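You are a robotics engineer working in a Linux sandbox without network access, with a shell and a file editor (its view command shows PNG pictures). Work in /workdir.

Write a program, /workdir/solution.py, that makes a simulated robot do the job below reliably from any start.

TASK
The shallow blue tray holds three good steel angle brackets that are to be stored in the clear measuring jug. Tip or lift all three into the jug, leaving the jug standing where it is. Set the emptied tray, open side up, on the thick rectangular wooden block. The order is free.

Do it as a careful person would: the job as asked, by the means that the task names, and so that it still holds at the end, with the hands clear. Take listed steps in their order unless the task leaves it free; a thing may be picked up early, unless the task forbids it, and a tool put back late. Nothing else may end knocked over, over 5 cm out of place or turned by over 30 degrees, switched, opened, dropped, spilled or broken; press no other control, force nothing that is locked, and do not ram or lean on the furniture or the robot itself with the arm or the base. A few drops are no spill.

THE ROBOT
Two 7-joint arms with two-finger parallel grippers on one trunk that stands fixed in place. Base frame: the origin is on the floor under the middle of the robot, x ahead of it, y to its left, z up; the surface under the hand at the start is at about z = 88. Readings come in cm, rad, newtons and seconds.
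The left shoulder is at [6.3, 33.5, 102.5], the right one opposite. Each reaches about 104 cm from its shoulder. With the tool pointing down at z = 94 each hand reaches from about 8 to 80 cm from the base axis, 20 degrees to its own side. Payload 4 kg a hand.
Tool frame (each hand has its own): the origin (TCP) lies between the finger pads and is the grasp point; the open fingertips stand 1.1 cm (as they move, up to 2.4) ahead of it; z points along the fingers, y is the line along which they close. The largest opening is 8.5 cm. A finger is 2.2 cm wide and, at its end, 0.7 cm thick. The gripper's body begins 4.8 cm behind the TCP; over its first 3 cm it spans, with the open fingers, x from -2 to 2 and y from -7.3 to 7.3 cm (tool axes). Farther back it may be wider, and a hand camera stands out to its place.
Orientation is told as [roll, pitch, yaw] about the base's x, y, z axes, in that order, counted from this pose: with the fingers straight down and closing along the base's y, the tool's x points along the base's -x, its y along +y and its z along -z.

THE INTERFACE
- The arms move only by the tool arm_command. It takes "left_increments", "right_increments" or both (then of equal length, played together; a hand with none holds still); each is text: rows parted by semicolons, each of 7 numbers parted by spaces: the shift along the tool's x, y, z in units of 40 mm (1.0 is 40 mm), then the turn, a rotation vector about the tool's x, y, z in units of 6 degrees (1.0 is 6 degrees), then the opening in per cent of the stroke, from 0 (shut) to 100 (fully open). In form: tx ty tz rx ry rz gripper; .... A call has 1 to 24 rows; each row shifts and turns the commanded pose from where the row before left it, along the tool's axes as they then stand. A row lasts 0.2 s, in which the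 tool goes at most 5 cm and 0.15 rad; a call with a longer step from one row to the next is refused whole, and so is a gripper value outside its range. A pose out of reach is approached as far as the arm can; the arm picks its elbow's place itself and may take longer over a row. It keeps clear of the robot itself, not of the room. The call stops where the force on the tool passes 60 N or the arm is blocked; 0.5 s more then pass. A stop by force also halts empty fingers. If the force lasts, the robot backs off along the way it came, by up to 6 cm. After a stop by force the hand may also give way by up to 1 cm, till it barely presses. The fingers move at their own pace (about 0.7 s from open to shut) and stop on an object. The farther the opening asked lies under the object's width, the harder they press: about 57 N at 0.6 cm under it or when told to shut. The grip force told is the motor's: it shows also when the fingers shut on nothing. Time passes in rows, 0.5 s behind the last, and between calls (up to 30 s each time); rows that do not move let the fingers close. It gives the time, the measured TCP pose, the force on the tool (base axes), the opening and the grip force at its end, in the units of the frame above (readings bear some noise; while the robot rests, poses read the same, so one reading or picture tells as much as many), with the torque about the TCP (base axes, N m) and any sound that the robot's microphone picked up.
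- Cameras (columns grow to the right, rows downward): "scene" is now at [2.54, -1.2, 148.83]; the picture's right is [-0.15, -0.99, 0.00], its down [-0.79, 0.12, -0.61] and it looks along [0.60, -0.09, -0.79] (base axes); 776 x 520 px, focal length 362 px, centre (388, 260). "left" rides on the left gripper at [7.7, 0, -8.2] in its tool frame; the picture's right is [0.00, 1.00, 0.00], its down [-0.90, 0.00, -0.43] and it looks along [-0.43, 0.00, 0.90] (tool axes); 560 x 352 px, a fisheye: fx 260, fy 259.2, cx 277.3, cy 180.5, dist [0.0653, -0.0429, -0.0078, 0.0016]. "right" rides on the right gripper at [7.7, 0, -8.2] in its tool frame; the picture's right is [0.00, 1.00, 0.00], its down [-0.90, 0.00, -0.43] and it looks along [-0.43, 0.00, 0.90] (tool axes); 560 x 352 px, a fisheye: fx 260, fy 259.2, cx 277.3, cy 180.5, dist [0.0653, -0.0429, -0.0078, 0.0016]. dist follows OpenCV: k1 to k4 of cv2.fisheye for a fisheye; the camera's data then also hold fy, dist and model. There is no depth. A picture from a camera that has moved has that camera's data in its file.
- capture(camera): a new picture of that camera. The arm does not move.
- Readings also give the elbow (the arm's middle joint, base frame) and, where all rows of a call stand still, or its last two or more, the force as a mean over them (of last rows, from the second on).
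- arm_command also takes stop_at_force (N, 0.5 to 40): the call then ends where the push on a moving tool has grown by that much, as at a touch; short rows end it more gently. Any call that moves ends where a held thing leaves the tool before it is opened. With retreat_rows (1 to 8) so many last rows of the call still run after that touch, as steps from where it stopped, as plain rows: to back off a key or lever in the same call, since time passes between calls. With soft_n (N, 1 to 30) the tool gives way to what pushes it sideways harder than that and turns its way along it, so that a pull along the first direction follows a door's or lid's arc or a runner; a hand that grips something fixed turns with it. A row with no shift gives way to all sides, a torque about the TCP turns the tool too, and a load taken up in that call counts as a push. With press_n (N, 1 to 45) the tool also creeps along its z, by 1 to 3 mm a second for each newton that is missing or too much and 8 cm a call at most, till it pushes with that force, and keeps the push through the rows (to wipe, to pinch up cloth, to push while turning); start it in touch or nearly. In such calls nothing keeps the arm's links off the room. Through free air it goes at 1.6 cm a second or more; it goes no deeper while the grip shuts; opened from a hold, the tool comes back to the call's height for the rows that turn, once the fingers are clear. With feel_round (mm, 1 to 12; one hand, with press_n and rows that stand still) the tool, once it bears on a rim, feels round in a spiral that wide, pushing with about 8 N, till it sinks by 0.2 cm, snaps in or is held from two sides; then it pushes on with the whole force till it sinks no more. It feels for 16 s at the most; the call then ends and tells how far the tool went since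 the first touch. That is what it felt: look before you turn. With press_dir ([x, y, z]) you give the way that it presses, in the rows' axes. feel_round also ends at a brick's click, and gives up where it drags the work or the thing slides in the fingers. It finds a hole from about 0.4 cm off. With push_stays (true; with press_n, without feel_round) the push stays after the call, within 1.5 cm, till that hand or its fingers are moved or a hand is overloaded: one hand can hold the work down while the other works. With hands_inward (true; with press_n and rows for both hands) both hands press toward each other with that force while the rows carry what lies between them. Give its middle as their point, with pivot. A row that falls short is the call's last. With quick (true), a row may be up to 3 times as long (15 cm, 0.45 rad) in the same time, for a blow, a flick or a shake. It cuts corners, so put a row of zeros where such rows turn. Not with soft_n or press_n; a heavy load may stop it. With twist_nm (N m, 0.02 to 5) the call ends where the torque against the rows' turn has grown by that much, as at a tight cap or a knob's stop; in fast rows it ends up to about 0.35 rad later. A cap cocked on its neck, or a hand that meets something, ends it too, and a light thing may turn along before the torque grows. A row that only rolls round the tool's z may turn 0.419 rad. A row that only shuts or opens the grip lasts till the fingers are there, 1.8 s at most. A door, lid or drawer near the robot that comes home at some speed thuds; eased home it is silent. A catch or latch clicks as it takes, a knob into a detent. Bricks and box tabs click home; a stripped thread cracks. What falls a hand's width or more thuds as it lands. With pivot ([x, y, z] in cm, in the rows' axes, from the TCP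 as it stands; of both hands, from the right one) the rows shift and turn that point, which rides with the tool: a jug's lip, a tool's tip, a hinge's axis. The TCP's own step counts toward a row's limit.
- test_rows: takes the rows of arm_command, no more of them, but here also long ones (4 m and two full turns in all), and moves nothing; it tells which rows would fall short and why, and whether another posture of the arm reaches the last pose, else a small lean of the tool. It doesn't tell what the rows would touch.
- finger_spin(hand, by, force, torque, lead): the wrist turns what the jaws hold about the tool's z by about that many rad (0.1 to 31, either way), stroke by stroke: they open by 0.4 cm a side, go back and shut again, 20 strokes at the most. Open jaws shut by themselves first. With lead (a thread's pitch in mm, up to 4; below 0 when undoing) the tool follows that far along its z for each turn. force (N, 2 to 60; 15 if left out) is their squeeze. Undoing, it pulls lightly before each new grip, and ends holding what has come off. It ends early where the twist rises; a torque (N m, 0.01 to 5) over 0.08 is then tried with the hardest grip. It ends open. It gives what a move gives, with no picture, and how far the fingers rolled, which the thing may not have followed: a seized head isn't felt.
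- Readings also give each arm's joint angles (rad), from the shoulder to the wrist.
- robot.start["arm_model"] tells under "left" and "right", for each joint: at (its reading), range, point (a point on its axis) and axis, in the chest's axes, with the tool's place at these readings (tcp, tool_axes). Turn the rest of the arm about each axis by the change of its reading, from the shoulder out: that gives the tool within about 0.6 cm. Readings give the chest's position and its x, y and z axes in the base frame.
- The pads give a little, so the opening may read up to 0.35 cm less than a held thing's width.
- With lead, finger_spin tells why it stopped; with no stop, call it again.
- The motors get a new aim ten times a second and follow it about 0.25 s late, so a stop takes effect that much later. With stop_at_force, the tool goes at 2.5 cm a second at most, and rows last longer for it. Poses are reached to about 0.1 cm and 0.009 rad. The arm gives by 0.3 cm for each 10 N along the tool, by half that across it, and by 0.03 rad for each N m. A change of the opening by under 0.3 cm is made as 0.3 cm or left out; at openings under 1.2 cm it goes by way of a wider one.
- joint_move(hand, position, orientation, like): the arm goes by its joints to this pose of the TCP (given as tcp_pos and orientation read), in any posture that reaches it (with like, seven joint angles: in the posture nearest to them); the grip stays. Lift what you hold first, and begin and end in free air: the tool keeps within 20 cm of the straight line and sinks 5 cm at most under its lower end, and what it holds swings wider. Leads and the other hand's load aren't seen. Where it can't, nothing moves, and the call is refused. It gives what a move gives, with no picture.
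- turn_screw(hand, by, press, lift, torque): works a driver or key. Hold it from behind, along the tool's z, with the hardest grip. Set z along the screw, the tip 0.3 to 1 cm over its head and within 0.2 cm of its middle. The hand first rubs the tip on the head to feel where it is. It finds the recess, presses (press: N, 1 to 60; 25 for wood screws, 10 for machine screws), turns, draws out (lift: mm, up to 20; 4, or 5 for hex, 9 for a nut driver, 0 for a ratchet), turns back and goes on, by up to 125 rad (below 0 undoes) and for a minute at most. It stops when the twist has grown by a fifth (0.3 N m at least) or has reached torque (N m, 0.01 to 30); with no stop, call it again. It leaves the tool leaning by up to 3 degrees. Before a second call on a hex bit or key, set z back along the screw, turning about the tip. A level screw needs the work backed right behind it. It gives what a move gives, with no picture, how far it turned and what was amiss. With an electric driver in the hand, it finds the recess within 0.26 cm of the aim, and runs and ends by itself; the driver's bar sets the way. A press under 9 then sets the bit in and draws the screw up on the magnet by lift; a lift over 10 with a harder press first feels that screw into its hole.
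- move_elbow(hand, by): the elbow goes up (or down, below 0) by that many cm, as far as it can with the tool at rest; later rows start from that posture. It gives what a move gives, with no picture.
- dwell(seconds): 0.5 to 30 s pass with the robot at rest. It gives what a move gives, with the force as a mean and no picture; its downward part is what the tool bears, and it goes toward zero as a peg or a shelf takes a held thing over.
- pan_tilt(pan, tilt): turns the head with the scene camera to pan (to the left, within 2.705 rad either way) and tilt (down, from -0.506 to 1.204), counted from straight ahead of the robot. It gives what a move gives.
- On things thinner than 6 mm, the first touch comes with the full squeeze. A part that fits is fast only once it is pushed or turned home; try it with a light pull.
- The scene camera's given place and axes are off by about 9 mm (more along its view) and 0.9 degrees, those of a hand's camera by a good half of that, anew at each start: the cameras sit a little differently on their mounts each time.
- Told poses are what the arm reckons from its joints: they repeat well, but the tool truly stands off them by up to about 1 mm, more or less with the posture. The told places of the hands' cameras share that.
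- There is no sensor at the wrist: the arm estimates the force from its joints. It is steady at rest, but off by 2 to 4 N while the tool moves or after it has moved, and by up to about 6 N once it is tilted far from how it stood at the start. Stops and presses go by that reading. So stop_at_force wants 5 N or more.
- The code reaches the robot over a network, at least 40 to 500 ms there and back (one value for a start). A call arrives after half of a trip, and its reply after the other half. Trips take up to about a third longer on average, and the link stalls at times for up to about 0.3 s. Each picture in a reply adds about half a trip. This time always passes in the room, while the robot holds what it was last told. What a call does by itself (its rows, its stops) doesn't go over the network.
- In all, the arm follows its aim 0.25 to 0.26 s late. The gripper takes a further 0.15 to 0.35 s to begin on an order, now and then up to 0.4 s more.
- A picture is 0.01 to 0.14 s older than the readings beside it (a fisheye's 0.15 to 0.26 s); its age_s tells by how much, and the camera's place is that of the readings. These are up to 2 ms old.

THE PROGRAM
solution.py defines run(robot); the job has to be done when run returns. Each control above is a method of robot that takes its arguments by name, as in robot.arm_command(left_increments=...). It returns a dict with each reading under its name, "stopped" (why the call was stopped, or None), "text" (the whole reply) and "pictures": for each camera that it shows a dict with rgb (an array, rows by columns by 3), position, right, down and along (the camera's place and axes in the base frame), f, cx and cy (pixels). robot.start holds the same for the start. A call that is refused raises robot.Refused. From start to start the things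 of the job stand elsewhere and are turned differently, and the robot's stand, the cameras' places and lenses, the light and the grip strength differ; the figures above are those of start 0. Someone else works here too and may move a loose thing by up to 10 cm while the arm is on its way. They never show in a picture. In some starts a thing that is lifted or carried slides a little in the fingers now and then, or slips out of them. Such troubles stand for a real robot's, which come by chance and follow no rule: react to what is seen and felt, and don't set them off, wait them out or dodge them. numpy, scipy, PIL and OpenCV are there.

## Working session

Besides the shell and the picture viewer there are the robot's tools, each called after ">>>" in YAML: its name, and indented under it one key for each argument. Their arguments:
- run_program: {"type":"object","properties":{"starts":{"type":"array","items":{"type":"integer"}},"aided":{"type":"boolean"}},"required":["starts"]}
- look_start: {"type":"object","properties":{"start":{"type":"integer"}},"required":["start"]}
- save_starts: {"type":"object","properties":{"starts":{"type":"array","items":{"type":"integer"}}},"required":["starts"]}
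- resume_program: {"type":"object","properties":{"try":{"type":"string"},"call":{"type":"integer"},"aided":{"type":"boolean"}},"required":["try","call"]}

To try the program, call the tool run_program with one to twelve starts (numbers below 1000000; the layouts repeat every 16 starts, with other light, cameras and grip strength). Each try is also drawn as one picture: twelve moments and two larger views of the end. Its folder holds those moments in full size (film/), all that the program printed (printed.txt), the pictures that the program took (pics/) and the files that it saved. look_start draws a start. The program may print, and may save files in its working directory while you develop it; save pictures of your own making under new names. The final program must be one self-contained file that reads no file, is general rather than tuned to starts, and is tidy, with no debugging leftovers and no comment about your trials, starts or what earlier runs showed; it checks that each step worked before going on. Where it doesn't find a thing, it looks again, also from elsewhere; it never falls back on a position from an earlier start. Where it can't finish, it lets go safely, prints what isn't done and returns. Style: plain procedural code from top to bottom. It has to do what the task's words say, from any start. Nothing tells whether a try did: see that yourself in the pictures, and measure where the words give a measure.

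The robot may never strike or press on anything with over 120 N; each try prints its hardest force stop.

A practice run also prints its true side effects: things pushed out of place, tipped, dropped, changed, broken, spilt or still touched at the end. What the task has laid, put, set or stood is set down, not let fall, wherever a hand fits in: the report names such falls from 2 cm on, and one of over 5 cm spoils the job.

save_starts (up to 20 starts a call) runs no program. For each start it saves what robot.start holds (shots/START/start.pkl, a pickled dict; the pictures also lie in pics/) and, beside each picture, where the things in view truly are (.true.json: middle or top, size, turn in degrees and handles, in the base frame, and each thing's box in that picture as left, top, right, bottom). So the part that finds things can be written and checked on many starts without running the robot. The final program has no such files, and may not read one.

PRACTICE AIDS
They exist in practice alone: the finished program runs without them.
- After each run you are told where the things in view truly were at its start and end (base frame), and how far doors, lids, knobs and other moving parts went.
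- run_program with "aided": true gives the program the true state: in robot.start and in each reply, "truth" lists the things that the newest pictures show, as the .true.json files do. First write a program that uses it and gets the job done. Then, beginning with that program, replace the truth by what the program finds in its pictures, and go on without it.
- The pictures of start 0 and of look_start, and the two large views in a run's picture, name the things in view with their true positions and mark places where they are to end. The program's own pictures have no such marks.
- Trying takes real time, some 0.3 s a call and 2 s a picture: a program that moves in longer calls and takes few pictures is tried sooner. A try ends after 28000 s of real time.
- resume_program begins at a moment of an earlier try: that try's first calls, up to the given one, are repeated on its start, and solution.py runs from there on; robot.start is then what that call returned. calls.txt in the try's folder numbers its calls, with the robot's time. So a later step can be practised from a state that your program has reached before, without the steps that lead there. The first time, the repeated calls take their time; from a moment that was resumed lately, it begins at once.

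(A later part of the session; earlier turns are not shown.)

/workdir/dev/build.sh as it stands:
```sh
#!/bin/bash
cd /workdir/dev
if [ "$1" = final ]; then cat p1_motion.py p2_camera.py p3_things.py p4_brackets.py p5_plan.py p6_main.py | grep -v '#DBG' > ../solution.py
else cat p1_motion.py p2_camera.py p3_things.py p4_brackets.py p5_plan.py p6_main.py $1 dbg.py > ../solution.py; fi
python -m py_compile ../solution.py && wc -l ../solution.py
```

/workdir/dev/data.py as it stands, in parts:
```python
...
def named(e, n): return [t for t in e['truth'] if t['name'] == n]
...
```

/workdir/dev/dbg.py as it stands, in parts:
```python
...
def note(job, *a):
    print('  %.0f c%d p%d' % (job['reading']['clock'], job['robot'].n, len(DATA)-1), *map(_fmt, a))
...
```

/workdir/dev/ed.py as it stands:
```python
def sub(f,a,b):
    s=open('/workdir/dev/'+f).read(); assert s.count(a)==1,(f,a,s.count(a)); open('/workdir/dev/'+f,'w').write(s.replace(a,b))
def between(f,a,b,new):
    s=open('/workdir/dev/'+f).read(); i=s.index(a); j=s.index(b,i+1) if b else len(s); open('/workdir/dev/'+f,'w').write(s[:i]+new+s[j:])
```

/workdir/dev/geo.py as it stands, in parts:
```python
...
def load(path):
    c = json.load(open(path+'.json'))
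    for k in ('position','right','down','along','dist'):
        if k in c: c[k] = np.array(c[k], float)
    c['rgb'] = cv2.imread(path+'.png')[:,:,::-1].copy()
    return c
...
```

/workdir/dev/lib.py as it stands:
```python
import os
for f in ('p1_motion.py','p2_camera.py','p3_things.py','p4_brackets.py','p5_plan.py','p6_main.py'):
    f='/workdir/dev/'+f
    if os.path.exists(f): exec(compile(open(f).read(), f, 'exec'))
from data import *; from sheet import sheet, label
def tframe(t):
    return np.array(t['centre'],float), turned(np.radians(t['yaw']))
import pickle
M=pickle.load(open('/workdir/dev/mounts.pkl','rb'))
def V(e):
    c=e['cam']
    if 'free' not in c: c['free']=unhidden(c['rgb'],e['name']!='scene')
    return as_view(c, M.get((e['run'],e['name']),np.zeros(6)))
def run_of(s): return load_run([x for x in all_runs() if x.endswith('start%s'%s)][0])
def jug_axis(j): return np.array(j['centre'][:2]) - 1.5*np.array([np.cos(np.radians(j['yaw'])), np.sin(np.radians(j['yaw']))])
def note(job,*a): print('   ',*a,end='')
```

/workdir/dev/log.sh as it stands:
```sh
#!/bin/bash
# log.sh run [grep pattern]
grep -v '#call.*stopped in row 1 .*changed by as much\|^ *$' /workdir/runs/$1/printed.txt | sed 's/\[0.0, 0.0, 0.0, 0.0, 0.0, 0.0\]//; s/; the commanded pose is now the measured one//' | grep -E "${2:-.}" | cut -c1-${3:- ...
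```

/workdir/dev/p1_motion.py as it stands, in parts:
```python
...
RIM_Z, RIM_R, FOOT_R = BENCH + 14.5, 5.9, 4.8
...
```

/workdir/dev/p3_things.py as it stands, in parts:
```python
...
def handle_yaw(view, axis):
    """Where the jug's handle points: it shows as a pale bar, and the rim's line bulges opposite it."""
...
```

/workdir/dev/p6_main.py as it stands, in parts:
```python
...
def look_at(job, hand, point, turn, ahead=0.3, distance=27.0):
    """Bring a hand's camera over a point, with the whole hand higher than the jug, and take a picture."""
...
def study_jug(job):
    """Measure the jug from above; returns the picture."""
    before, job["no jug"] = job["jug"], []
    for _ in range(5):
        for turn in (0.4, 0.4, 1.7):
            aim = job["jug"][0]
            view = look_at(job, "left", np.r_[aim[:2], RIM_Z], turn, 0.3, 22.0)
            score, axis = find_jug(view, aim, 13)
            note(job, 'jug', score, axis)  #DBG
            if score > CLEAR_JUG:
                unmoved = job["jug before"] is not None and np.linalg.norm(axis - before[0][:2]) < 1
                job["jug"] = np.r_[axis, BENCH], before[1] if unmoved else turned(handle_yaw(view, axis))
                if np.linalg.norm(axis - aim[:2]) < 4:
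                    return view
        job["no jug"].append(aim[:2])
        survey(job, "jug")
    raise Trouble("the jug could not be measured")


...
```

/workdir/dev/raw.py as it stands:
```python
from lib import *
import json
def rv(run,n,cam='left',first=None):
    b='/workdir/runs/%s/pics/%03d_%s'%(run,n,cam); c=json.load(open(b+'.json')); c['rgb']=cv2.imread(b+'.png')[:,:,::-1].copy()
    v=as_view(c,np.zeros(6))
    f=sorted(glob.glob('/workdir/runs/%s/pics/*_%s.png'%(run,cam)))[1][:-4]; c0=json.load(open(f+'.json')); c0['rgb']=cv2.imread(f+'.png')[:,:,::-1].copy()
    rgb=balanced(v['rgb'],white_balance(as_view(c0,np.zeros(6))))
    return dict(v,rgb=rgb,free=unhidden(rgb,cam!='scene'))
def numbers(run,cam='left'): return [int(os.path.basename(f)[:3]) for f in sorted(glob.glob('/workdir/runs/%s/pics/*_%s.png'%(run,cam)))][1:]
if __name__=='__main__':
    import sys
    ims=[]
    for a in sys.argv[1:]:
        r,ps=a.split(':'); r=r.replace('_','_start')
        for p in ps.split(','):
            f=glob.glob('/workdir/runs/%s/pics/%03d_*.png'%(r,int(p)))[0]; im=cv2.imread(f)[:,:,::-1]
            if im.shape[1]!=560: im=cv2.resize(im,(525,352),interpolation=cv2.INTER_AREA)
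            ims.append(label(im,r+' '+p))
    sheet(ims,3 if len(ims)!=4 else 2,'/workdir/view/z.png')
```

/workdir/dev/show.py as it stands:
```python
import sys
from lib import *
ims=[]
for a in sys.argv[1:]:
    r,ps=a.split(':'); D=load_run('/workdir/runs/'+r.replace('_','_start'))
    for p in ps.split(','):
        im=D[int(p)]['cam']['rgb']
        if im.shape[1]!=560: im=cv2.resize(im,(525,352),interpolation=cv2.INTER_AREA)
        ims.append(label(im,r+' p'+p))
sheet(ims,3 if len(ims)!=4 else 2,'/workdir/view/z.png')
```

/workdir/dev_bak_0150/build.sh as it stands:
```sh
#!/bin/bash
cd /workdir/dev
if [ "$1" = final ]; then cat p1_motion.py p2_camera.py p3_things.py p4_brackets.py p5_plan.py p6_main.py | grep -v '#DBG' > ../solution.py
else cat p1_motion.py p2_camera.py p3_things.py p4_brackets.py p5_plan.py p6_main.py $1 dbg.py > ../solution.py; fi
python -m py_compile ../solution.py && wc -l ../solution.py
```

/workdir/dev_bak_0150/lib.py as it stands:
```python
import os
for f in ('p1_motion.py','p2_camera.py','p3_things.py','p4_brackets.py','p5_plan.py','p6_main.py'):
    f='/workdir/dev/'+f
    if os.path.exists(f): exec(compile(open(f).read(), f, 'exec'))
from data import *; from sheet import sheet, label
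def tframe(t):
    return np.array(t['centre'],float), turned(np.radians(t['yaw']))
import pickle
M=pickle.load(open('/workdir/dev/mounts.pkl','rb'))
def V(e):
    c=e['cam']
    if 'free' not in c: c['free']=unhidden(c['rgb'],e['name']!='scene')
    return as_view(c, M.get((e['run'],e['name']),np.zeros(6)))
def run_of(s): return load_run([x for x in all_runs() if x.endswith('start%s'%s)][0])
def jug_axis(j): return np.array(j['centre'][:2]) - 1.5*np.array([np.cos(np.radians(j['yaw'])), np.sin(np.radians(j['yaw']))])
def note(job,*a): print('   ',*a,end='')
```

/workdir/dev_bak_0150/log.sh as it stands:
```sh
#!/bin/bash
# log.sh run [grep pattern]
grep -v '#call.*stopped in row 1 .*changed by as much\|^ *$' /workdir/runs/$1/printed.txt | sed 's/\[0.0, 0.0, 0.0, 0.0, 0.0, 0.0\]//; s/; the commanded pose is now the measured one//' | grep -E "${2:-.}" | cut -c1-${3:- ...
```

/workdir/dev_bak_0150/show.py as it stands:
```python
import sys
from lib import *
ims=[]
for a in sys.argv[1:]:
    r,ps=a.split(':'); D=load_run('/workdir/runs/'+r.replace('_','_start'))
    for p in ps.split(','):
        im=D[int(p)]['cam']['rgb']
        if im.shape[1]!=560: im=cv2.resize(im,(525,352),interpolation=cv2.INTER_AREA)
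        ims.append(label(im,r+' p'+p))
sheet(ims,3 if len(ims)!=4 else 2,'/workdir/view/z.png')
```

```bash
cd /workdir/dev; python - <<'E'
from ed import *
f='p6_main.py'
sub(f,'''        for turn in (0.4, 0.4, 1.7):
            aim = job["jug"][0]
            view = look_at(job, "left", np.r_[aim[:2], RIM_Z], turn, 0.3, 22.0)
''','''        for turn in (3.1, 3.1, 0.4):
            aim = job["jug"][0]
            view = look_at(job, "left", np.r_[aim[:2], RIM_Z], turn, 0.25, 22.0)
''')
sub(f,'"""Measure the jug from above; returns the picture."""','"""Measure the jug, with the camera over its mouth; returns the picture."""')
sub(f,'''            note(job, 'jug', score, axis)  #DBG''','''            note(job, 'jug', score, axis, np.degrees(handle_yaw(view, axis)))  #DBG''')
E
./build.sh; python raw.py 016_2003:10,19,27,34
```

```text
1329 ../solution.py
```

View /workdir/view/z.png

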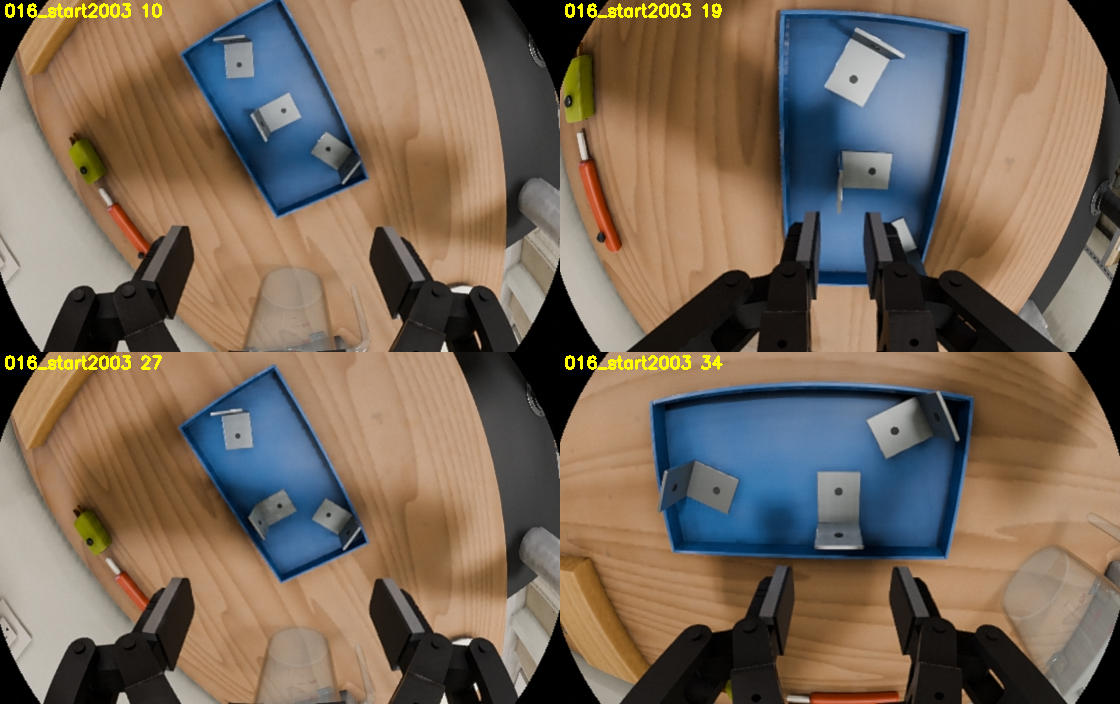

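>>> run_program:
  starts: [2001,2000,1033,1038]
  aided: true

```text
start 2001: the program ran to its end; ended at 319 s after 166 calls; force stops 0; side effects: none; picture: runs/017_start2001/film.png
truly, at the start (base frame, cm): angle bracket middle [55.9, -11.6, 90.3], turned 144.0 degrees; measuring jug middle [75.4, 18.3, 95.2], turned -167.0 degrees; angle bracket middle [56.0, -4.0, 90.3], turned 180.0 degrees; angle bracket middle [57.3, 1.1, 90.3], turned 76.0 degrees; hinge tray middle [56.0, -4.0, 89.0], turned -90.0 degrees; butcher block sample middle [53.3, -29.6, 90.1], turned -31.0 degrees; red shop rag middle [46.0, -40.3, 88.3], its own corners [[51.4, -33.8, 88.1], [51.0, -33.8, 88.1], [50.9, -34.1, 88.2], [51.5, -34.4, 88.3]], 26% lying open
truly, at the end (base frame, cm): angle bracket middle [75.9, 16.3, 90.5], turned 142.0 degrees; measuring jug middle [75.4, 18.4, 95.2], turned -166.0 degrees; angle bracket middle [75.8, 20.7, 88.6], turned 27.0 degrees; angle bracket middle [79.1, 18.1, 90.4], turned -114.0 degrees; hinge tray middle [53.2, -29.5, 93.0], turned -30.0 degrees; butcher block sample middle [53.3, -29.6, 90.1], turned -31.0 degrees; test pump lever middle [60.4, -67.0, 111.3], turned to -0.0 degrees (shut 0.0, open 32.0); spare wafer downlight middle [44.0, 57.0, 88.8], turned 180.0 degrees; spare wafer downlight middle [44.0, 40.0, 88.8], turned 180.0 degrees; red shop rag middle [46.0, -40.3, 88.3], its own corners [[51.4, -33.8, 88.1], [51.0, -33.8, 88.1], [50.9, -34.1, 88.2], [51.5, -34.4, 88.3]], 26% lying open; range hood fan rotor middle [62.0, 68.6, 94.5], turned to -0.0 degrees (shut 0.0, open 360.0); downlight test switch middle [62.7, 56.0, 90.6], turned to -0.0 degrees (shut 0.0, open 48.0); light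 colour dial middle [62.9, 44.0, 91.0], turned to 0.0 degrees (shut 0.0, open 120.0)
truly, parts that move: range hood fan rotor turns from 0 (shut) to 360 (open) degrees: -0 at the start, -0 to -0 on the way, -0 at the end; downlight test switch turns from 0 (shut) to 48 (open) degrees: -0 at the start, -0 to -0 on the way, -0 at the end; light colour dial turns from 0 (shut) to 120 (open) degrees: 0 at the start, 0 to 0 on the way, 0 at the end; test pump lever turns from 0 (shut) to 32 (open) degrees: -0 at the start, -0 to -0 on the way, -0 at the end; ground fault reset button slides from 0 (shut) to 4 (open) mm: -0 at the start, -0 to -0 on the way, -0 at the end; ground fault test button slides from 0 (shut) to 4 (open) mm: -0 at the start, -0 to -0 on the way, -0 at the end; outlet tester trip button slides from 0 (shut) to 4 (open) mm: -0 at the start, -0 to -0 on the way, -0 at the end; voltage pen switch turns from 0 (shut) to 48 (open) degrees: -0 at the start, -0 to -0 on the way, -0 at the end
0.4], 90)]
  267 c139 p51 survey block 0.97 ([53.86, -29.84, 89.9] y149 t0)
  277 c145 p54 tray 1.00 ([55.92, -4.05, 88.93] y90 t0) [0.249, -0.581, -0.762, -0.016, -0.007, -0.001]
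  282 c147 p55 block 0.96 ([53.08, -29.29, 89.9] y150 t0)
  288 c150 p56 tray still 1.00 ([0.24, -0.19, 0.06] y-0 t0)
  #moved hinge tray [56.0, -4.0, 89.0] -90.0 -> [53.2, -29.2, 93.9] -30.0 2 at 298.6 
  299 c155 p57 in hand 1.00 ([0.18, -0.2, -1.03] y0 t2)
  299 c155 p57 block match 0.72
  #call 157 301.4 ["stopped in row 1 (right hand): the force on the tool changed by as much as was asked; the commanded pose now lies on the row's line, as far along as t"] [35.84, 51.93, 123.21] [56.2, -24.36, 95.61]
  301 c157 p57 set down [0.026, -0.008, 1.24]
  #moved hinge tray [53.2, -29.2, 93.9] -30.0 -> [53.2, -29.5, 93.0] -30.0 2 at 306.2 
  313 c165 p60 tray 1.00 ([53.2, -29.46, 92.98] y150 t2) [0.0, 0.0, 0.0, 0.0, 0.0, 0.0]
done: the brackets are in the jug and the tray stands on the block
#end 318.5 166 calls

start 2000: the program ran to its end; ended at 266 s after 123 calls; force stops 0; side effects: none; picture: runs/017_start2000/film.png
truly, at the start (base frame, cm): angle bracket middle [46.7, -16.2, 90.3], turned -106.0 degrees; measuring jug middle [34.7, 13.7, 95.2], turned -82.0 degrees; angle bracket middle [46.0, -9.0, 90.3], turned 180.0 degrees; angle bracket middle [44.6, -3.5, 90.3], turned -91.0 degrees; hinge tray middle [46.0, -9.0, 89.0], turned -90.0 degrees; butcher block sample middle [66.0, -35.7, 89.9], turned -179.0 degrees; red shop rag middle [36.0, -45.0, 88.3], its own corners [[41.5, -38.4, 88.1], [40.9, -38.3, 88.3], [40.9, -38.7, 88.4], [41.4, -39.0, 88.6]], 27% lying open; spare wafer downlight middle [34.0, 35.0, 88.8], turned 180.0 degrees
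truly, at the end (base frame, cm): angle bracket middle [35.5, 17.4, 90.6], turned 113.0 degrees; measuring jug middle [34.7, 13.8, 95.2], turned -82.0 degrees; angle bracket middle [32.3, 14.8, 90.6], turned 144.0 degrees; angle bracket middle [35.6, 15.4, 90.4], turned 134.0 degrees; hinge tray middle [65.7, -35.7, 92.8], turned -179.0 degrees; butcher block sample middle [66.0, -35.7, 89.9], turned -179.0 degrees; test pump lever middle [50.4, -72.0, 111.3], turned to -0.0 degrees (shut 0.0, open 32.0); spare wafer downlight middle [34.0, 52.0, 88.8], turned 180.0 degrees; range hood fan rotor middle [52.0, 63.6, 94.5], turned to -0.0 degrees (shut 0.0, open 360.0); red shop rag middle [36.0, -45.0, 88.3], its own corners [[41.5, -38.4, 88.1], [40.9, -38.3, 88.3], [40.9, -38.7, 88.4], [41.4, -39.0, 88.6]], 27% lying open; downlight test switch middle [52.7, 51.0, 90.6], turned to -0.0 degrees (shut 0.0, open 48.0); spare wafer downlight middle [34.0, 35.0, 88.8], turned 180.0 degrees; light colour dial middle [52.9, 39.0, 91.0], turned to 0.0 degrees (shut 0.0, open 120.0); test pump piston middle [64.0, -72.0, 102.5], slid to 0.0 (shut 0.0, open 3.0); blue ball valve middle [75.9, -46.5, 123.5], turned -84.0 degrees; labels drawer middle [74.2, 64.7, 127.0], slid to 0.0 (shut 0.0, open 12.5)
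truly, parts that move: range hood fan rotor turns from 0 (shut) to 360 (open) degrees: -0 at the start, -0 to -0 on the way, -0 at the end; downlight test switch turns from 0 (shut) to 48 (open) degrees: -0 at the start, -0 to -0 on the way, -0 at the end; light colour dial turns from 0 (shut) to 120 (open) degrees: 0 at the start, 0 to 0 on the way, 0 at the end; range hood fan dial turns from 0 (shut) to 120 (open) degrees: 0 at the start, 0 to 0 on the way, 0 at the end; test pump lever turns from 0 (shut) to 32 (open) degrees: -0 at the start, -0 to -0 on the way, -0 at the end; test pump piston slides from 0 (shut) to 30 (open) mm: 0 at the start, 0 to 0 on the way, 0 at the end; blue ball valve lever turns from 90 (shut) to 0 (open) degrees: -0 at the start, -0 to -0 on the way, -0 at the end; yellow ball valve lever turns from 90 (shut) to 0 (open) degrees: -0 at the start, -0 to -0 on the way, -0 at the end
.4, 90.4], 90)]
  207 c96 p34 survey block 0.95 ([65.84, -35.65, 89.9] y-0 t0)
  219 c102 p37 tray 1.00 ([46.05, -9.02, 88.93] y90 t0) [0.839, -0.599, 0.184, -0.007, 0.002, -0.001]
  224 c104 p38 block 0.96 ([65.89, -35.7, 89.9] y1 t0)
  230 c107 p39 tray still 1.00 ([0.08, -0.08, 0.03] y0 t0)
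  #moved hinge tray [46.0, -9.0, 89.0] -90.0 -> [65.9, -35.7, 94.9] -179.0 0 at 244.3 
  244 c112 p40 in hand 1.00 ([0.11, -0.1, -0.01] y0 t1)
  244 c112 p40 block match 0.71
  #call 114 248.2 ["stopped in row 1 (right hand): the force on the tool changed by as much as was asked; the commanded pose now lies on the row's line, as far along as t"] [36.02, 51.9, 122.99] [65.37, -29.79, 94.69]
  248 c114 p40 set down [0.029, -0.044, 0.929]
  #moved hinge tray [65.9, -35.7, 94.9] -179.0 -> [65.7, -35.7, 92.8] -179.0 0 at 254.2 
  262 c122 p43 tray 0.99 ([65.71, -35.78, 92.74] y1 t1) [0.0, 0.0, 0.0, 0.0, 0.0, 0.0]
done: the brackets are in the jug and the tray stands on the block
#end 265.4 123 calls

start 1033: the program ran to its end; ended at 216 s after 105 calls; force stops 0; side effects: none; picture: runs/017_start1033/film.png
truly, at the start (base frame, cm): angle bracket middle [54.1, -1.9, 90.3], turned -16.0 degrees; measuring jug middle [79.0, 32.4, 95.2], turned -38.0 degrees; angle bracket middle [56.0, 6.0, 90.3], turned 180.0 degrees; angle bracket middle [59.5, 13.2, 90.3], turned 173.0 degrees; hinge tray middle [56.0, 6.0, 89.0], turned -90.0 degrees; butcher block sample middle [63.5, -23.7, 89.9], turned 19.0 degrees; red shop rag middle [46.0, -30.0, 88.3], its own corners [[51.5, -23.4, 88.1], [50.9, -23.3, 88.3], [50.9, -23.7, 88.4], [51.4, -24.0, 88.6]], 27% lying open
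truly, at the end (base frame, cm): angle bracket middle [80.0, 34.4, 90.4], turned -40.0 degrees; measuring jug middle [79.1, 32.6, 95.2], turned -38.0 degrees; angle bracket middle [79.9, 33.2, 89.9], turned 177.0 degrees; angle bracket middle [76.1, 33.2, 90.4], turned -39.0 degrees; hinge tray middle [63.3, -23.2, 92.8], turned -161.0 degrees; butcher block sample middle [63.5, -23.7, 89.9], turned 19.0 degrees; test pump lever middle [60.4, -57.0, 111.3], turned to -0.0 degrees (shut 0.0, open 32.0); spare wafer downlight middle [44.0, 50.0, 88.8], turned 180.0 degrees; spare wafer downlight middle [44.0, 67.0, 88.8], turned 180.0 degrees; test cap release tab middle [40.3, -74.0, 89.4], turned to -0.0 degrees (shut 0.0, open 14.0); push-fit test cap middle [42.0, -74.0, 89.4], turned 180.0 degrees; light colour dial middle [62.9, 54.0, 91.0], turned to 0.0 degrees (shut 0.0, open 120.0); red shop rag middle [46.0, -30.0, 88.3], its own corners [[51.5, -23.4, 88.1], [50.9, -23.3, 88.3], [50.9, -23.7, 88.4], [51.4, -24.0, 88.6]], 27% lying open; test pump piston middle [74.0, -57.0, 102.5], slid to 0.0 (shut 0.0, open 3.0); test pump bleed valve middle [59.9, -73.0, 93.4], turned to 0.0 degrees (shut 0.0, open 90.0); downlight test switch middle [62.7, 66.0, 90.6], turned to -0.0 degrees (shut 0.0, open 48.0)
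truly, parts that move: light colour dial turns from 0 (shut) to 120 (open) degrees: 0 at the start, 0 to 0 on the way, 0 at the end; downlight test switch turns from 0 (shut) to 48 (open) degrees: -0 at the start, -0 to -0 on the way, -0 at the end; test pump lever turns from 0 (shut) to 32 (open) degrees: -0 at the start, -0 to -0 on the way, -0 at the end; test cap release tab turns from 0 (shut) to 14 (open) degrees: -0 at the start, -0 to -0 on the way, -0 at the end; test pump piston slides from 0 (shut) to 30 (open) mm: 0 at the start, 0 to 0 on the way, 0 at the end; test pump bleed valve turns from 0 (shut) to 90 (open) degrees: 0 at the start, 0 to 0 on the way, 0 at the end; ground fault reset button slides from 0 (shut) to 4 (open) mm: -0 at the start, -0 to -0 on the way, -0 at the end; ground fault test button slides from 0 (shut) to 4 (open) mm: -0 at the start, -0 to -0 on the way, -0 at the end
, 33.2, 90.4], 90)]
  162 c78 p29 survey block 0.96 ([63.58, -23.79, 89.9] y19 t0)
  174 c84 p32 tray 1.00 ([56.15, 6.08, 89.02] y88 t0) [0.228, 0.322, -0.65, -0.005, -0.022, 0.036]
  179 c86 p33 block 0.93 ([63.37, -23.56, 89.9] y17 t0)
  184 c89 p34 tray still 0.99 ([-0.2, -0.15, -0.04] y-0 t0)
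  #moved hinge tray [56.0, 6.0, 89.0] -90.0 -> [63.1, -23.7, 94.8] -163.0 0 at 196.3 
  196 c94 p35 in hand 1.00 ([-0.38, -0.36, -0.16] y-2 t1)
  196 c94 p35 block match 0.75
  #call 96 199.7 ["stopped in row 1 (right hand): the force on the tool changed by as much as was asked; the commanded pose now lies on the row's line, as far along as t"] [35.93, 52.03, 122.88] [61.85, -17.5, 94.8]
  200 c96 p35 set down [0.089, 0.028, 1.184]
  #moved hinge tray [63.1, -23.7, 94.8] -163.0 -> [63.3, -23.2, 92.8] -161.0 0 at 205.1 
  212 c104 p38 tray 1.00 ([63.45, -23.19, 92.76] y17 t2) [0.0, 0.0, 0.0, 0.0, 0.0, 0.0]
done: the brackets are in the jug and the tray stands on the block
#end 216.1 105 calls

start 1038: the program ran to its end; ended at 299 s after 150 calls; force stops 0; side effects: none; picture: runs/017_start1038/film.png
truly, at the start (base frame, cm): angle bracket middle [58.8, -0.3, 90.3], turned -47.0 degrees; measuring jug middle [70.9, 36.8, 95.2], turned 125.0 degrees; angle bracket middle [56.0, 6.0, 90.3], turned 180.0 degrees; angle bracket middle [55.0, 10.7, 90.3], turned -13.0 degrees; hinge tray middle [56.0, 6.0, 89.0], turned -90.0 degrees; butcher block sample middle [65.6, -19.2, 89.9], turned -60.0 degrees; red shop rag middle [46.0, -30.0, 88.3], its own corners [[51.5, -23.4, 88.1], [50.9, -23.3, 88.3], [50.9, -23.7, 88.4], [51.4, -24.0, 88.6]], 27% lying open
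truly, at the end (base frame, cm): angle bracket middle [72.9, 36.6, 90.4], turned -174.0 degrees; measuring jug middle [70.8, 36.8, 95.2], turned 125.0 degrees; angle bracket middle [70.3, 36.9, 90.6], turned 179.0 degrees; angle bracket middle [70.3, 33.7, 90.7], turned -80.0 degrees; hinge tray middle [65.5, -19.1, 92.8], turned -59.0 degrees; butcher block sample middle [65.6, -19.2, 89.9], turned -60.0 degrees; test pump lever middle [60.4, -57.0, 111.3], turned to -0.0 degrees (shut 0.0, open 32.0); spare wafer downlight middle [44.0, 50.0, 88.8], turned 180.0 degrees; spare wafer downlight middle [44.0, 67.0, 88.8], turned 180.0 degrees; push-fit test cap middle [42.0, -74.0, 89.4], turned 180.0 degrees; light colour dial middle [62.9, 54.0, 91.0], turned to 0.0 degrees (shut 0.0, open 120.0); red shop rag middle [46.0, -30.0, 88.3], its own corners [[51.5, -23.4, 88.1], [50.9, -23.3, 88.3], [50.9, -23.7, 88.4], [51.4, -24.0, 88.6]], 27% lying open; test pump bleed valve middle [59.9, -73.0, 93.4], turned to 0.0 degrees (shut 0.0, open 90.0); test pump piston middle [74.0, -57.0, 102.5], slid to 0.0 (shut 0.0, open 3.0); downlight test switch middle [62.7, 66.0, 90.6], turned to -0.0 degrees (shut 0.0, open 48.0)
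truly, parts that move: light colour dial turns from 0 (shut) to 120 (open) degrees: 0 at the start, 0 to 0 on the way, 0 at the end; downlight test switch turns from 0 (shut) to 48 (open) degrees: -0 at the start, -0 to -0 on the way, -0 at the end; test pump lever turns from 0 (shut) to 32 (open) degrees: -0 at the start, -0 to -0 on the way, -0 at the end; test cap release tab turns from 0 (shut) to 14 (open) degrees: -0 at the start, -0 to -0 on the way, -0 at the end; test pump piston slides from 0 (shut) to 30 (open) mm: 0 at the start, 0 to 0 on the way, 0 at the end; test pump bleed valve turns from 0 (shut) to 90 (open) degrees: 0 at the start, 0 to 0 on the way, 0 at the end; ground fault reset button slides from 0 (shut) to 4 (open) mm: -0 at the start, -0 to -0 on the way, -0 at the end; ground fault test button slides from 0 (shut) to 4 (open) mm: -0 at the start, -0 to -0 on the way, -0 at the end
.7], 88)]
  243 c123 p43 survey block 0.97 ([64.98, -19.28, 89.9] y119 t0)
  255 c129 p46 tray 1.00 ([56.05, 6.01, 89.04] y89 t0) [0.138, -0.297, -0.414, 0.0, -0.001, 0.014]
  261 c131 p47 block 0.93 ([65.61, -19.13, 89.9] y120 t0)
  266 c134 p48 tray still 1.00 ([-0.08, -0.08, 0.04] y-0 t0)
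  #moved hinge tray [56.0, 6.0, 89.0] -90.0 -> [65.6, -19.3, 94.6] -60.0 1 at 278.6 
  279 c139 p49 in hand 1.00 ([-0.11, -0.03, -0.14] y-0 t0)
  279 c139 p49 block match 0.73
  #call 141 281.7 ["stopped in row 1 (right hand): the force on the tool changed by as much as was asked; the commanded pose now lies on the row's line, as far along as t"] [36.18, 52.07, 122.78] [60.37, -22.0, 94.84]
  282 c141 p49 set down [-0.019, -0.023, 1.158]
  #moved hinge tray [65.6, -19.3, 94.6] -60.0 -> [65.5, -19.1, 92.8] -59.0 0 at 287.4 
  294 c149 p52 tray 1.00 ([65.51, -19.06, 92.79] y120 t1) [0.0, 0.0, 0.0, 0.0, 0.0, 0.0]
done: the brackets are in the jug and the tray stands on the block
#end 299.4 150 calls
```

```bash
cd /workdir/dev; for r in 2001 2000 1033 1038; do echo == $r; ./log.sh 017_start$r ' jug |trying|in place|grip|#test|#moved m' 150; done; python show.py 017_2001:7,11 017_1038:7,11 017_2000:7 017_1033:7
```

```text
== 2001
  21 c10 p6 survey jug 0.56 ([76.82, 18.96, 88.0] y0 t0)
  26 c12 p7 jug 1.45 [76.82, 18.71] 192.00
trying again: the bracket is no longer where it was seen
  63 c27 p12 grip 0.23 2.96 2.20 [54.736, -6.426, 92.229, 1.617, 0.0, 0.0]
  69 c31 p13 in place [0.125, 0.0]
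  73 c33 p14 in place [0.125, -0.125]
  78 c37 p15 jug 1.42 [76.695, 18.835] 192.00
  78 c37 p15 jug change 21.98
  99 c48 p19 grip 0.23 2.92 2.20 [56.676, -0.768, 92.415, -0.257, 0.0, 0.0]
  105 c52 p20 in place [0.25, 0.0]
  109 c54 p21 in place [0.125, -0.25]
  118 c58 p22 jug 1.35 [76.82, 18.71] 192.00
  118 c58 p22 jug change 37.72
  139 c69 p26 grip 0.23 2.32 2.20 [57.624, -12.398, 92.982, 1.001, -0.0, -0.15]
trying again: left hand: stopped in row 6 (left hand): the held thing left the tool
  149 c75 p27 jug 1.29 [76.82, 18.71] 192.00
  149 c75 p27 jug change 0.00
  188 c95 p35 grip 3.00 0.91 4.80 [80.381, -5.558, 91.015, 1.785, 0.306, -0.739]
trying again: left hand: stopped in row 5 (left hand): the held thing left the tool
  197 c100 p36 jug 1.33 [76.695, 18.71] 192.00
  197 c100 p36 jug change 0.00
  236 c120 p44 grip 3.08 1.23 4.80 [79.464, -1.595, 91.23, 1.621, 0.23, -0.554]
  242 c124 p45 in place [0.25, -0.125]
  246 c126 p46 in place [0.375, 0.125]
  251 c130 p47 jug 1.27 [76.82, 18.71] 192.00
  251 c130 p47 jug change 15.38
done: the brackets are in the jug and the tray stands on the block
== 2000
  22 c10 p6 survey jug 0.89 ([34.87, 15.61, 88.0] y0 t0)
  26 c12 p7 jug 1.44 [34.491, 15.238] 276.00
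  45 c18 p8 grip 0.23 2.88 2.20 [44.652, -1.508, 92.258, -0.003, 0.0, 0.0]
  50 c22 p9 in place [0.0, 0.0]
  55 c24 p10 in place [0.0, 0.0]
  63 c28 p11 jug 1.45 [34.491, 15.113] 276.00
  63 c28 p11 jug change 16.57
  91 c39 p15 grip 0.23 2.94 2.20 [47.848, -8.954, 92.307, 1.567, 0.0, 0.0]
  97 c43 p16 in place [-0.125, 0.0]
  102 c45 p17 in place [-0.125, 0.375]
  108 c49 p18 jug 1.44 [34.616, 15.238] 280.00
  108 c49 p18 jug change 18.20
  131 c60 p22 grip 0.23 3.03 2.20 [47.275, -14.493, 92.325, -0.3, 0.0, 0.0]
trying again: left hand: stopped in row 5 (left hand): the held thing left the tool
  143 c66 p23 jug 1.44 [34.616, 15.238] 276.00
  143 c66 p23 jug change 0.00
  166 c77 p27 grip 0.23 2.99 2.20 [48.146, -13.836, 92.339, -0.499, 0.0, 0.0]
  173 c81 p28 in place [-0.125, 0.0]
  178 c83 p29 in place [-0.125, 0.125]
  187 c87 p30 jug 1.32 [34.616, 15.363] 276.00
  187 c87 p30 jug change 17.82
done: the brackets are in the jug and the tray stands on the block
== 1033
  21 c10 p6 survey jug 0.55 ([77.76, 33.89, 88.0] y0 t0)
  25 c12 p7 jug 1.42 [77.76, 33.266] 320.00
  41 c17 p8 grip 0.24 2.93 2.20 [57.865, 5.911, 92.284, 1.595, 0.0, 0.0]
  48 c21 p9 in place [0.125, -0.375]
  52 c23 p10 in place [0.125, -0.25]
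  58 c27 p11 jug 1.40 [77.885, 33.391] 324.00
  58 c27 p11 jug change 10.80
  83 c38 p15 grip 0.24 2.60 2.20 [61.332, 12.959, 92.914, 1.465, 0.0, 0.0]
  90 c42 p16 in place [0.0, -0.25]
  95 c44 p17 in place [-0.125, -0.25]
  102 c48 p18 jug 1.32 [77.76, 33.516] 324.00
  102 c48 p18 jug change 21.14
  125 c59 p22 grip 0.24 2.58 2.20 [52.224, -1.622, 93.036, 1.337, 0.0, 0.0]
  134 c63 p23 in place [0.0, 0.125]
  139 c65 p24 in place [0.375, 0.25]
  145 c69 p25 jug 1.31 [78.01, 33.516] 324.00
  145 c69 p25 jug change 21.42
done: the brackets are in the jug and the tray stands on the block
== 1038
  26 c11 p6 survey jug 0.60 ([72.14, 35.98, 88.0] y0 t0)
  30 c13 p7 jug 1.38 [71.763, 35.606] 112.00
  48 c19 p8 grip 0.25 3.08 2.20 [57.53, 1.034, 92.325, 0.736, 0.0, 0.0]
  55 c23 p9 in place [0.125, 0.125]
  58 c25 p10 in place [0.0, 0.0]
  66 c29 p11 jug 1.27 [71.763, 35.606] 120.00
  66 c29 p11 jug change 17.92
  90 c40 p15 grip 0.25 2.90 2.20 [57.978, 5.982, 92.295, 1.561, 0.0, 0.0]
  96 c44 p16 in place [0.0, 0.125]
  100 c46 p17 in place [0.0, 0.125]
  106 c50 p18 jug 1.35 [71.638, 35.731] 124.00
  106 c50 p18 jug change 13.85
trying again: the bracket is no longer where it was seen
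  147 c71 p26 grip 0.25 2.97 2.20 [57.227, 3.763, 92.258, 1.277, 0.0, 0.0]
trying again: left hand: stopped in row 11 (left hand): the held thing left the tool
  156 c75 p27 jug 1.40 [71.638, 35.731] 124.00
  156 c75 p27 jug change 0.00
  179 c86 p31 grip 0.25 2.77 2.20 [55.958, -1.813, 91.768, 1.119, 0.277, 0.115]
trying again: left hand: stopped in row 10 (left hand): the held thing left the tool
  190 c92 p32 jug 1.25 [71.638, 35.481] 112.00
  190 c92 p32 jug change 0.15
  212 c104 p36 grip 0.25 2.97 2.20 [67.424, 7.63, 91.55, 2.328, 0.0, 0.0]
  218 c108 p37 in place [0.0, 0.375]
  223 c110 p38 in place [0.0, 0.25]
  227 c114 p39 jug 1.31 [71.638, 35.731] 124.00
  227 c114 p39 jug change 19.09
done: the brackets are in the jug and the tray stands on the block
```

View /workdir/view/z.png

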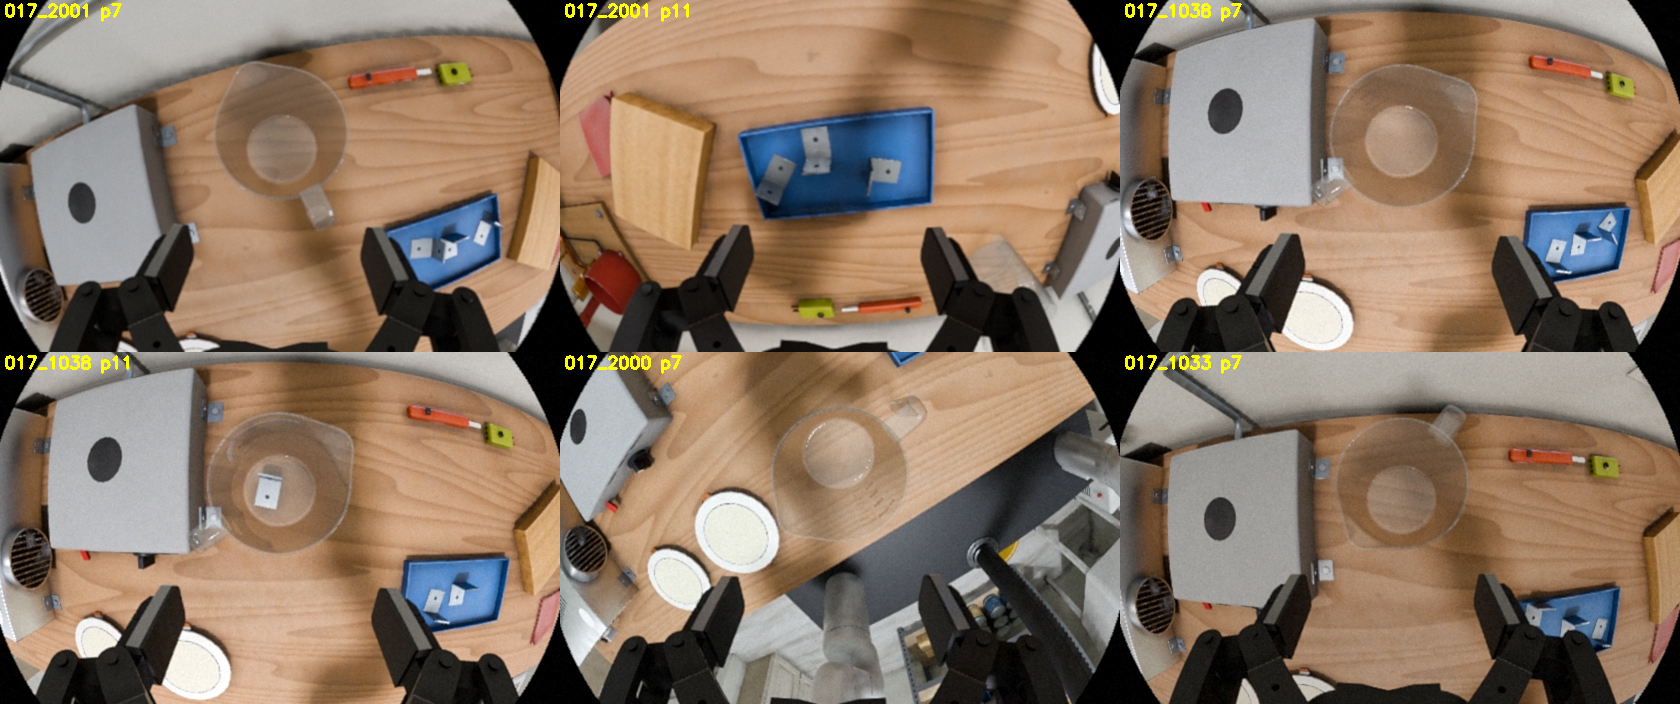

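```bash
cd /workdir/dev; ./log.sh 017_start2001 '.' 200 | sed -n '/ 139 c69/,/ 236 c120/p'; ./log.sh 017_start1038 '.' 200 | sed -n '/ 179 c86/,/ 212 c104/p'; python show.py 017_2001:26,27,33,35,36,44
```

```text
  139 c69 p26 grip 0.23 2.32 2.20 [57.624, -12.398, 92.982, 1.001, -0.0, -0.15]
  #call 72 143.9 ['heard: thud', 'stopped in row 6 (left hand): the held thing left the tool'] [64.51, -1.02, 110.25] [35.98, -51.95, 122.99]
trying again: left hand: stopped in row 6 (left hand): the held thing left the tool
  149 c75 p27 jug 1.29 [76.82, 18.71] 192.00
  149 c75 p27 jug change 0.00
  158 c81 p30 tray 1.00 ([55.96, -4.1, 88.99] y91 t1) 
  158 c81 p30 brackets []
  #brackets [([80.7, -5.8, 88.2], 135), ([75.8, 20.8, 88.6], 135), ([78.8, 17.7, 90.4], 90)]
  165 c84 p31 0.27
  165 c84 p31 0.04
  165 c84 p31 changed [[79.46, -4.602] [70.96, 19.648]]
  176 c90 p34 brackets [[0.49 ([80.85, -5.74, 88.13] y-77 t134)] [0.25 ([82.12, -6.64, 88.47] y25 t138)] [0.06 ([82.21, -3.91, 88.2] y-157 t135)] [0.03 ([81.45, -5.12, 88.23] y-22 t132)]]
  183 c93 p35 still 0.59 0.21
  188 c95 p35 grip 3.00 0.91 4.80 [80.381, -5.558, 91.015, 1.785, 0.306, -0.739]
  #call 96 189.8 ['stopped in row 5 (left hand): the held thing left the tool'] [78.68, -1.56, 96.81] [35.98, -51.95, 122.99]
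trying again: left hand: stopped in row 5 (left hand): the held thing left the tool
  #moved voltage pen [84.0, -0.3, 88.9] -90.0 -> [83.6, -0.6, 88.9] -87.0 0 at 196.6 
  197 c100 p36 jug 1.33 [76.695, 18.71] 192.00
  197 c100 p36 jug change 0.00
  206 c106 p39 tray 1.00 ([56.0, -4.09, 89.06] y91 t1) 
  206 c106 p39 brackets []
  #brackets [([79.7, -2.5, 88.2], 135), ([75.8, 20.8, 88.6], 135), ([78.8, 17.7, 90.4], 90)]
  213 c109 p40 0.21
  213 c109 p40 0.19
  213 c109 p40 0.05
  213 c109 p40 changed [[83.501, 5.66] [78.501, -3.59] [84.001, -13.09]]
  223 c115 p43 brackets [[0.48 ([79.89, -2.5, 88.33] y89 t136)] [0.06 ([81.06, -1.52, 88.19] y-165 t139)] [0.06 ([81.83, -3.24, 88.32] y-8 t135)] [0.01 ([80.54, -1.14, 88.29] y35 t131)]]
  231 c118 p44 still 0.59 0.16
  236 c120 p44 grip 3.08 1.23 4.80 [79.464, -1.595, 91.23, 1.621, 0.23, -0.554]
  179 c86 p31 grip 0.25 2.77 2.20 [55.958, -1.813, 91.768, 1.119, 0.277, 0.115]
  #call 89 184.7 ['heard: thud', 'stopped in row 10 (left hand): the held thing left the tool'] [64.21, 18.53, 110.18] [36.04, -51.87, 123.08]
trying again: left hand: stopped in row 10 (left hand): the held thing left the tool
  190 c92 p32 jug 1.25 [71.638, 35.481] 112.00
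  190 c92 p32 jug change 0.15
  199 c98 p35 tray 1.00 ([56.11, 5.99, 89.01] y89 t1) 
  199 c98 p35 brackets [[0.61 ([66.34, 6.05, 89.75] y-137 t90)] [0.05 ([67.68, 5.9, 88.41] y-93 t136)] [0.00 ([67.68, 5.9, 88.41] y89 t134)] [-0.08 ([66.51, 5.97, 89.71] y141 t90)]]
  208 c102 p36 still 0.75 0.62
  212 c104 p36 grip 0.25 2.97 2.20 [67.424, 7.63, 91.55, 2.328, 0.0, 0.0]
```

View /workdir/view/z.png

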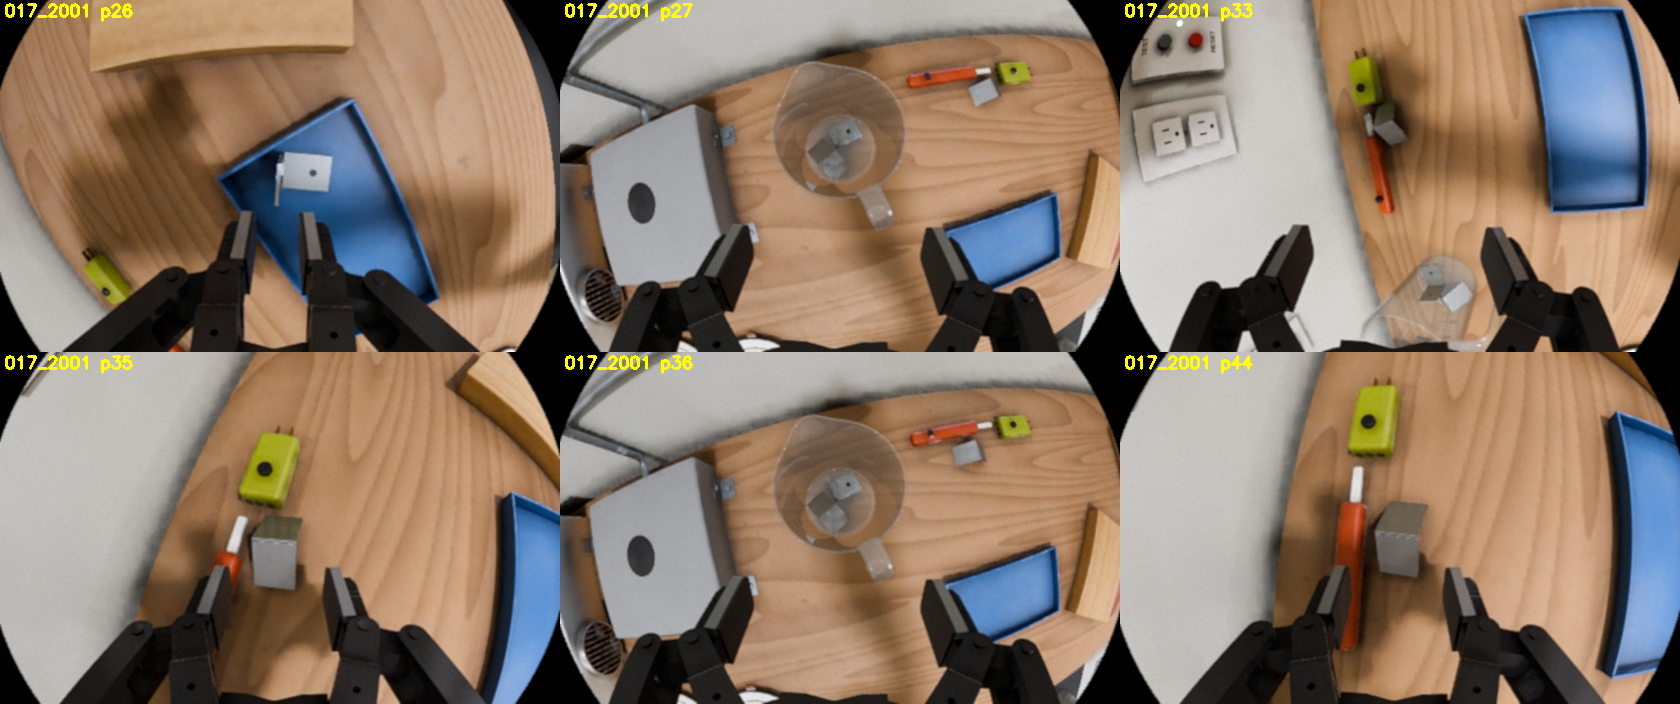

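```bash
cd /workdir/dev; cat > t36.py <<'E'
from lib import *
import re,pickle
T=[];F=[]
for d in sorted(glob.glob('/workdir/runs/0*')):
    if not os.path.exists(d+'/data.pkl') or int(os.path.basename(d)[:3])<9: continue
    D=pickle.load(open(d+'/data.pkl','rb'))
    for m in re.finditer(r' p(\d+) brackets \[(.*)\]',open(d+'/printed.txt').read()):
        p=int(m.group(1)); tr=[t for e in D[p-3:p+1] for t in named(e,'angle bracket')]
        last={}; 
        tr=named(D[p],'angle bracket') or tr
        jug=[jug_axis(j) for e in D[:p+1] for j in named(e,'measuring jug')][-1]
        used=set()
        for s,c,y,t in re.findall(r'\[(-?[\d.]+) \((\[.*?\]) y(-?\d+) t(\d+)\)\]',m.group(2)):
            c=np.array(eval(c)); 
            if np.linalg.norm(c[:2]-jug)<4.8: continue
            ds=[np.linalg.norm(c-x['centre']) if i not in used else 9 for i,x in enumerate(tr)]
            if ds and min(ds)<1.5: used.add(int(np.argmin(ds))); T.append((float(s),os.path.basename(d),p,int(t),c.tolist()))
            else: F.append((float(s),os.path.basename(d),p,int(t),c.tolist()))
print(len(T),len(F))
for x in sorted(T)[:14]: print('T',x)
for x in sorted(F)[::-1][:12]: print('F',x)
E
python t36.py
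```

```text
178 387
T (0.45, '015_start5', 104, 89, [46.11, 39.53, 89.61])
T (0.45, '015_start5', 133, 86, [46.14, 39.47, 89.56])
T (0.48, '017_start2001', 43, 136, [79.89, -2.5, 88.33])
T (0.49, '017_start2001', 34, 134, [80.85, -5.74, 88.13])
T (0.52, '015_start5', 54, 90, [46.22, 39.65, 89.6])
T (0.52, '015_start5', 120, 92, [46.15, 39.68, 89.57])
T (0.53, '015_start5', 44, 91, [46.22, 39.62, 89.58])
T (0.54, '013_start1053', 7, 0, [48.69, 7.41, 90.12])
T (0.55, '015_start12', 39, 90, [44.93, 32.14, 89.6])
T (0.55, '015_start5', 91, 90, [46.09, 39.58, 89.6])
T (0.56, '015_start13', 19, 2, [54.98, 13.99, 90.14])
T (0.56, '015_start5', 61, 88, [46.07, 39.52, 89.62])
T (0.57, '015_start5', 71, 89, [46.1, 39.47, 89.58])
T (0.57, '015_start5', 81, 88, [45.98, 39.58, 89.59])
F (0.29, '015_start5', 114, 90, [43.53, 42.32, 89.64])
F (0.29, '009_start6', 28, 140, [54.59, 20.29, 88.52])
F (0.28, '014_start1029', 14, 101, [52.33, 19.5, 89.53])
F (0.28, '014_start1029', 7, 99, [52.03, 19.51, 89.53])
F (0.27, '009_start6', 23, 146, [55.13, 20.33, 88.36])
F (0.26, '015_start14', 100, 99, [52.06, 14.81, 89.57])
F (0.26, '015_start13', 24, 142, [42.29, 10.28, 88.6])
F (0.26, '015_start13', 12, 142, [42.25, 10.65, 88.55])
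F (0.25, '017_start2001', 34, 138, [82.12, -6.64, 88.47])
F (0.25, '017_start1033', 21, 135, [51.92, -2.83, 88.34])
F (0.25, '015_start14', 72, 98, [52.07, 14.67, 89.71])
F (0.24, '015_start14', 93, 98, [52.13, 14.69, 89.71])
```

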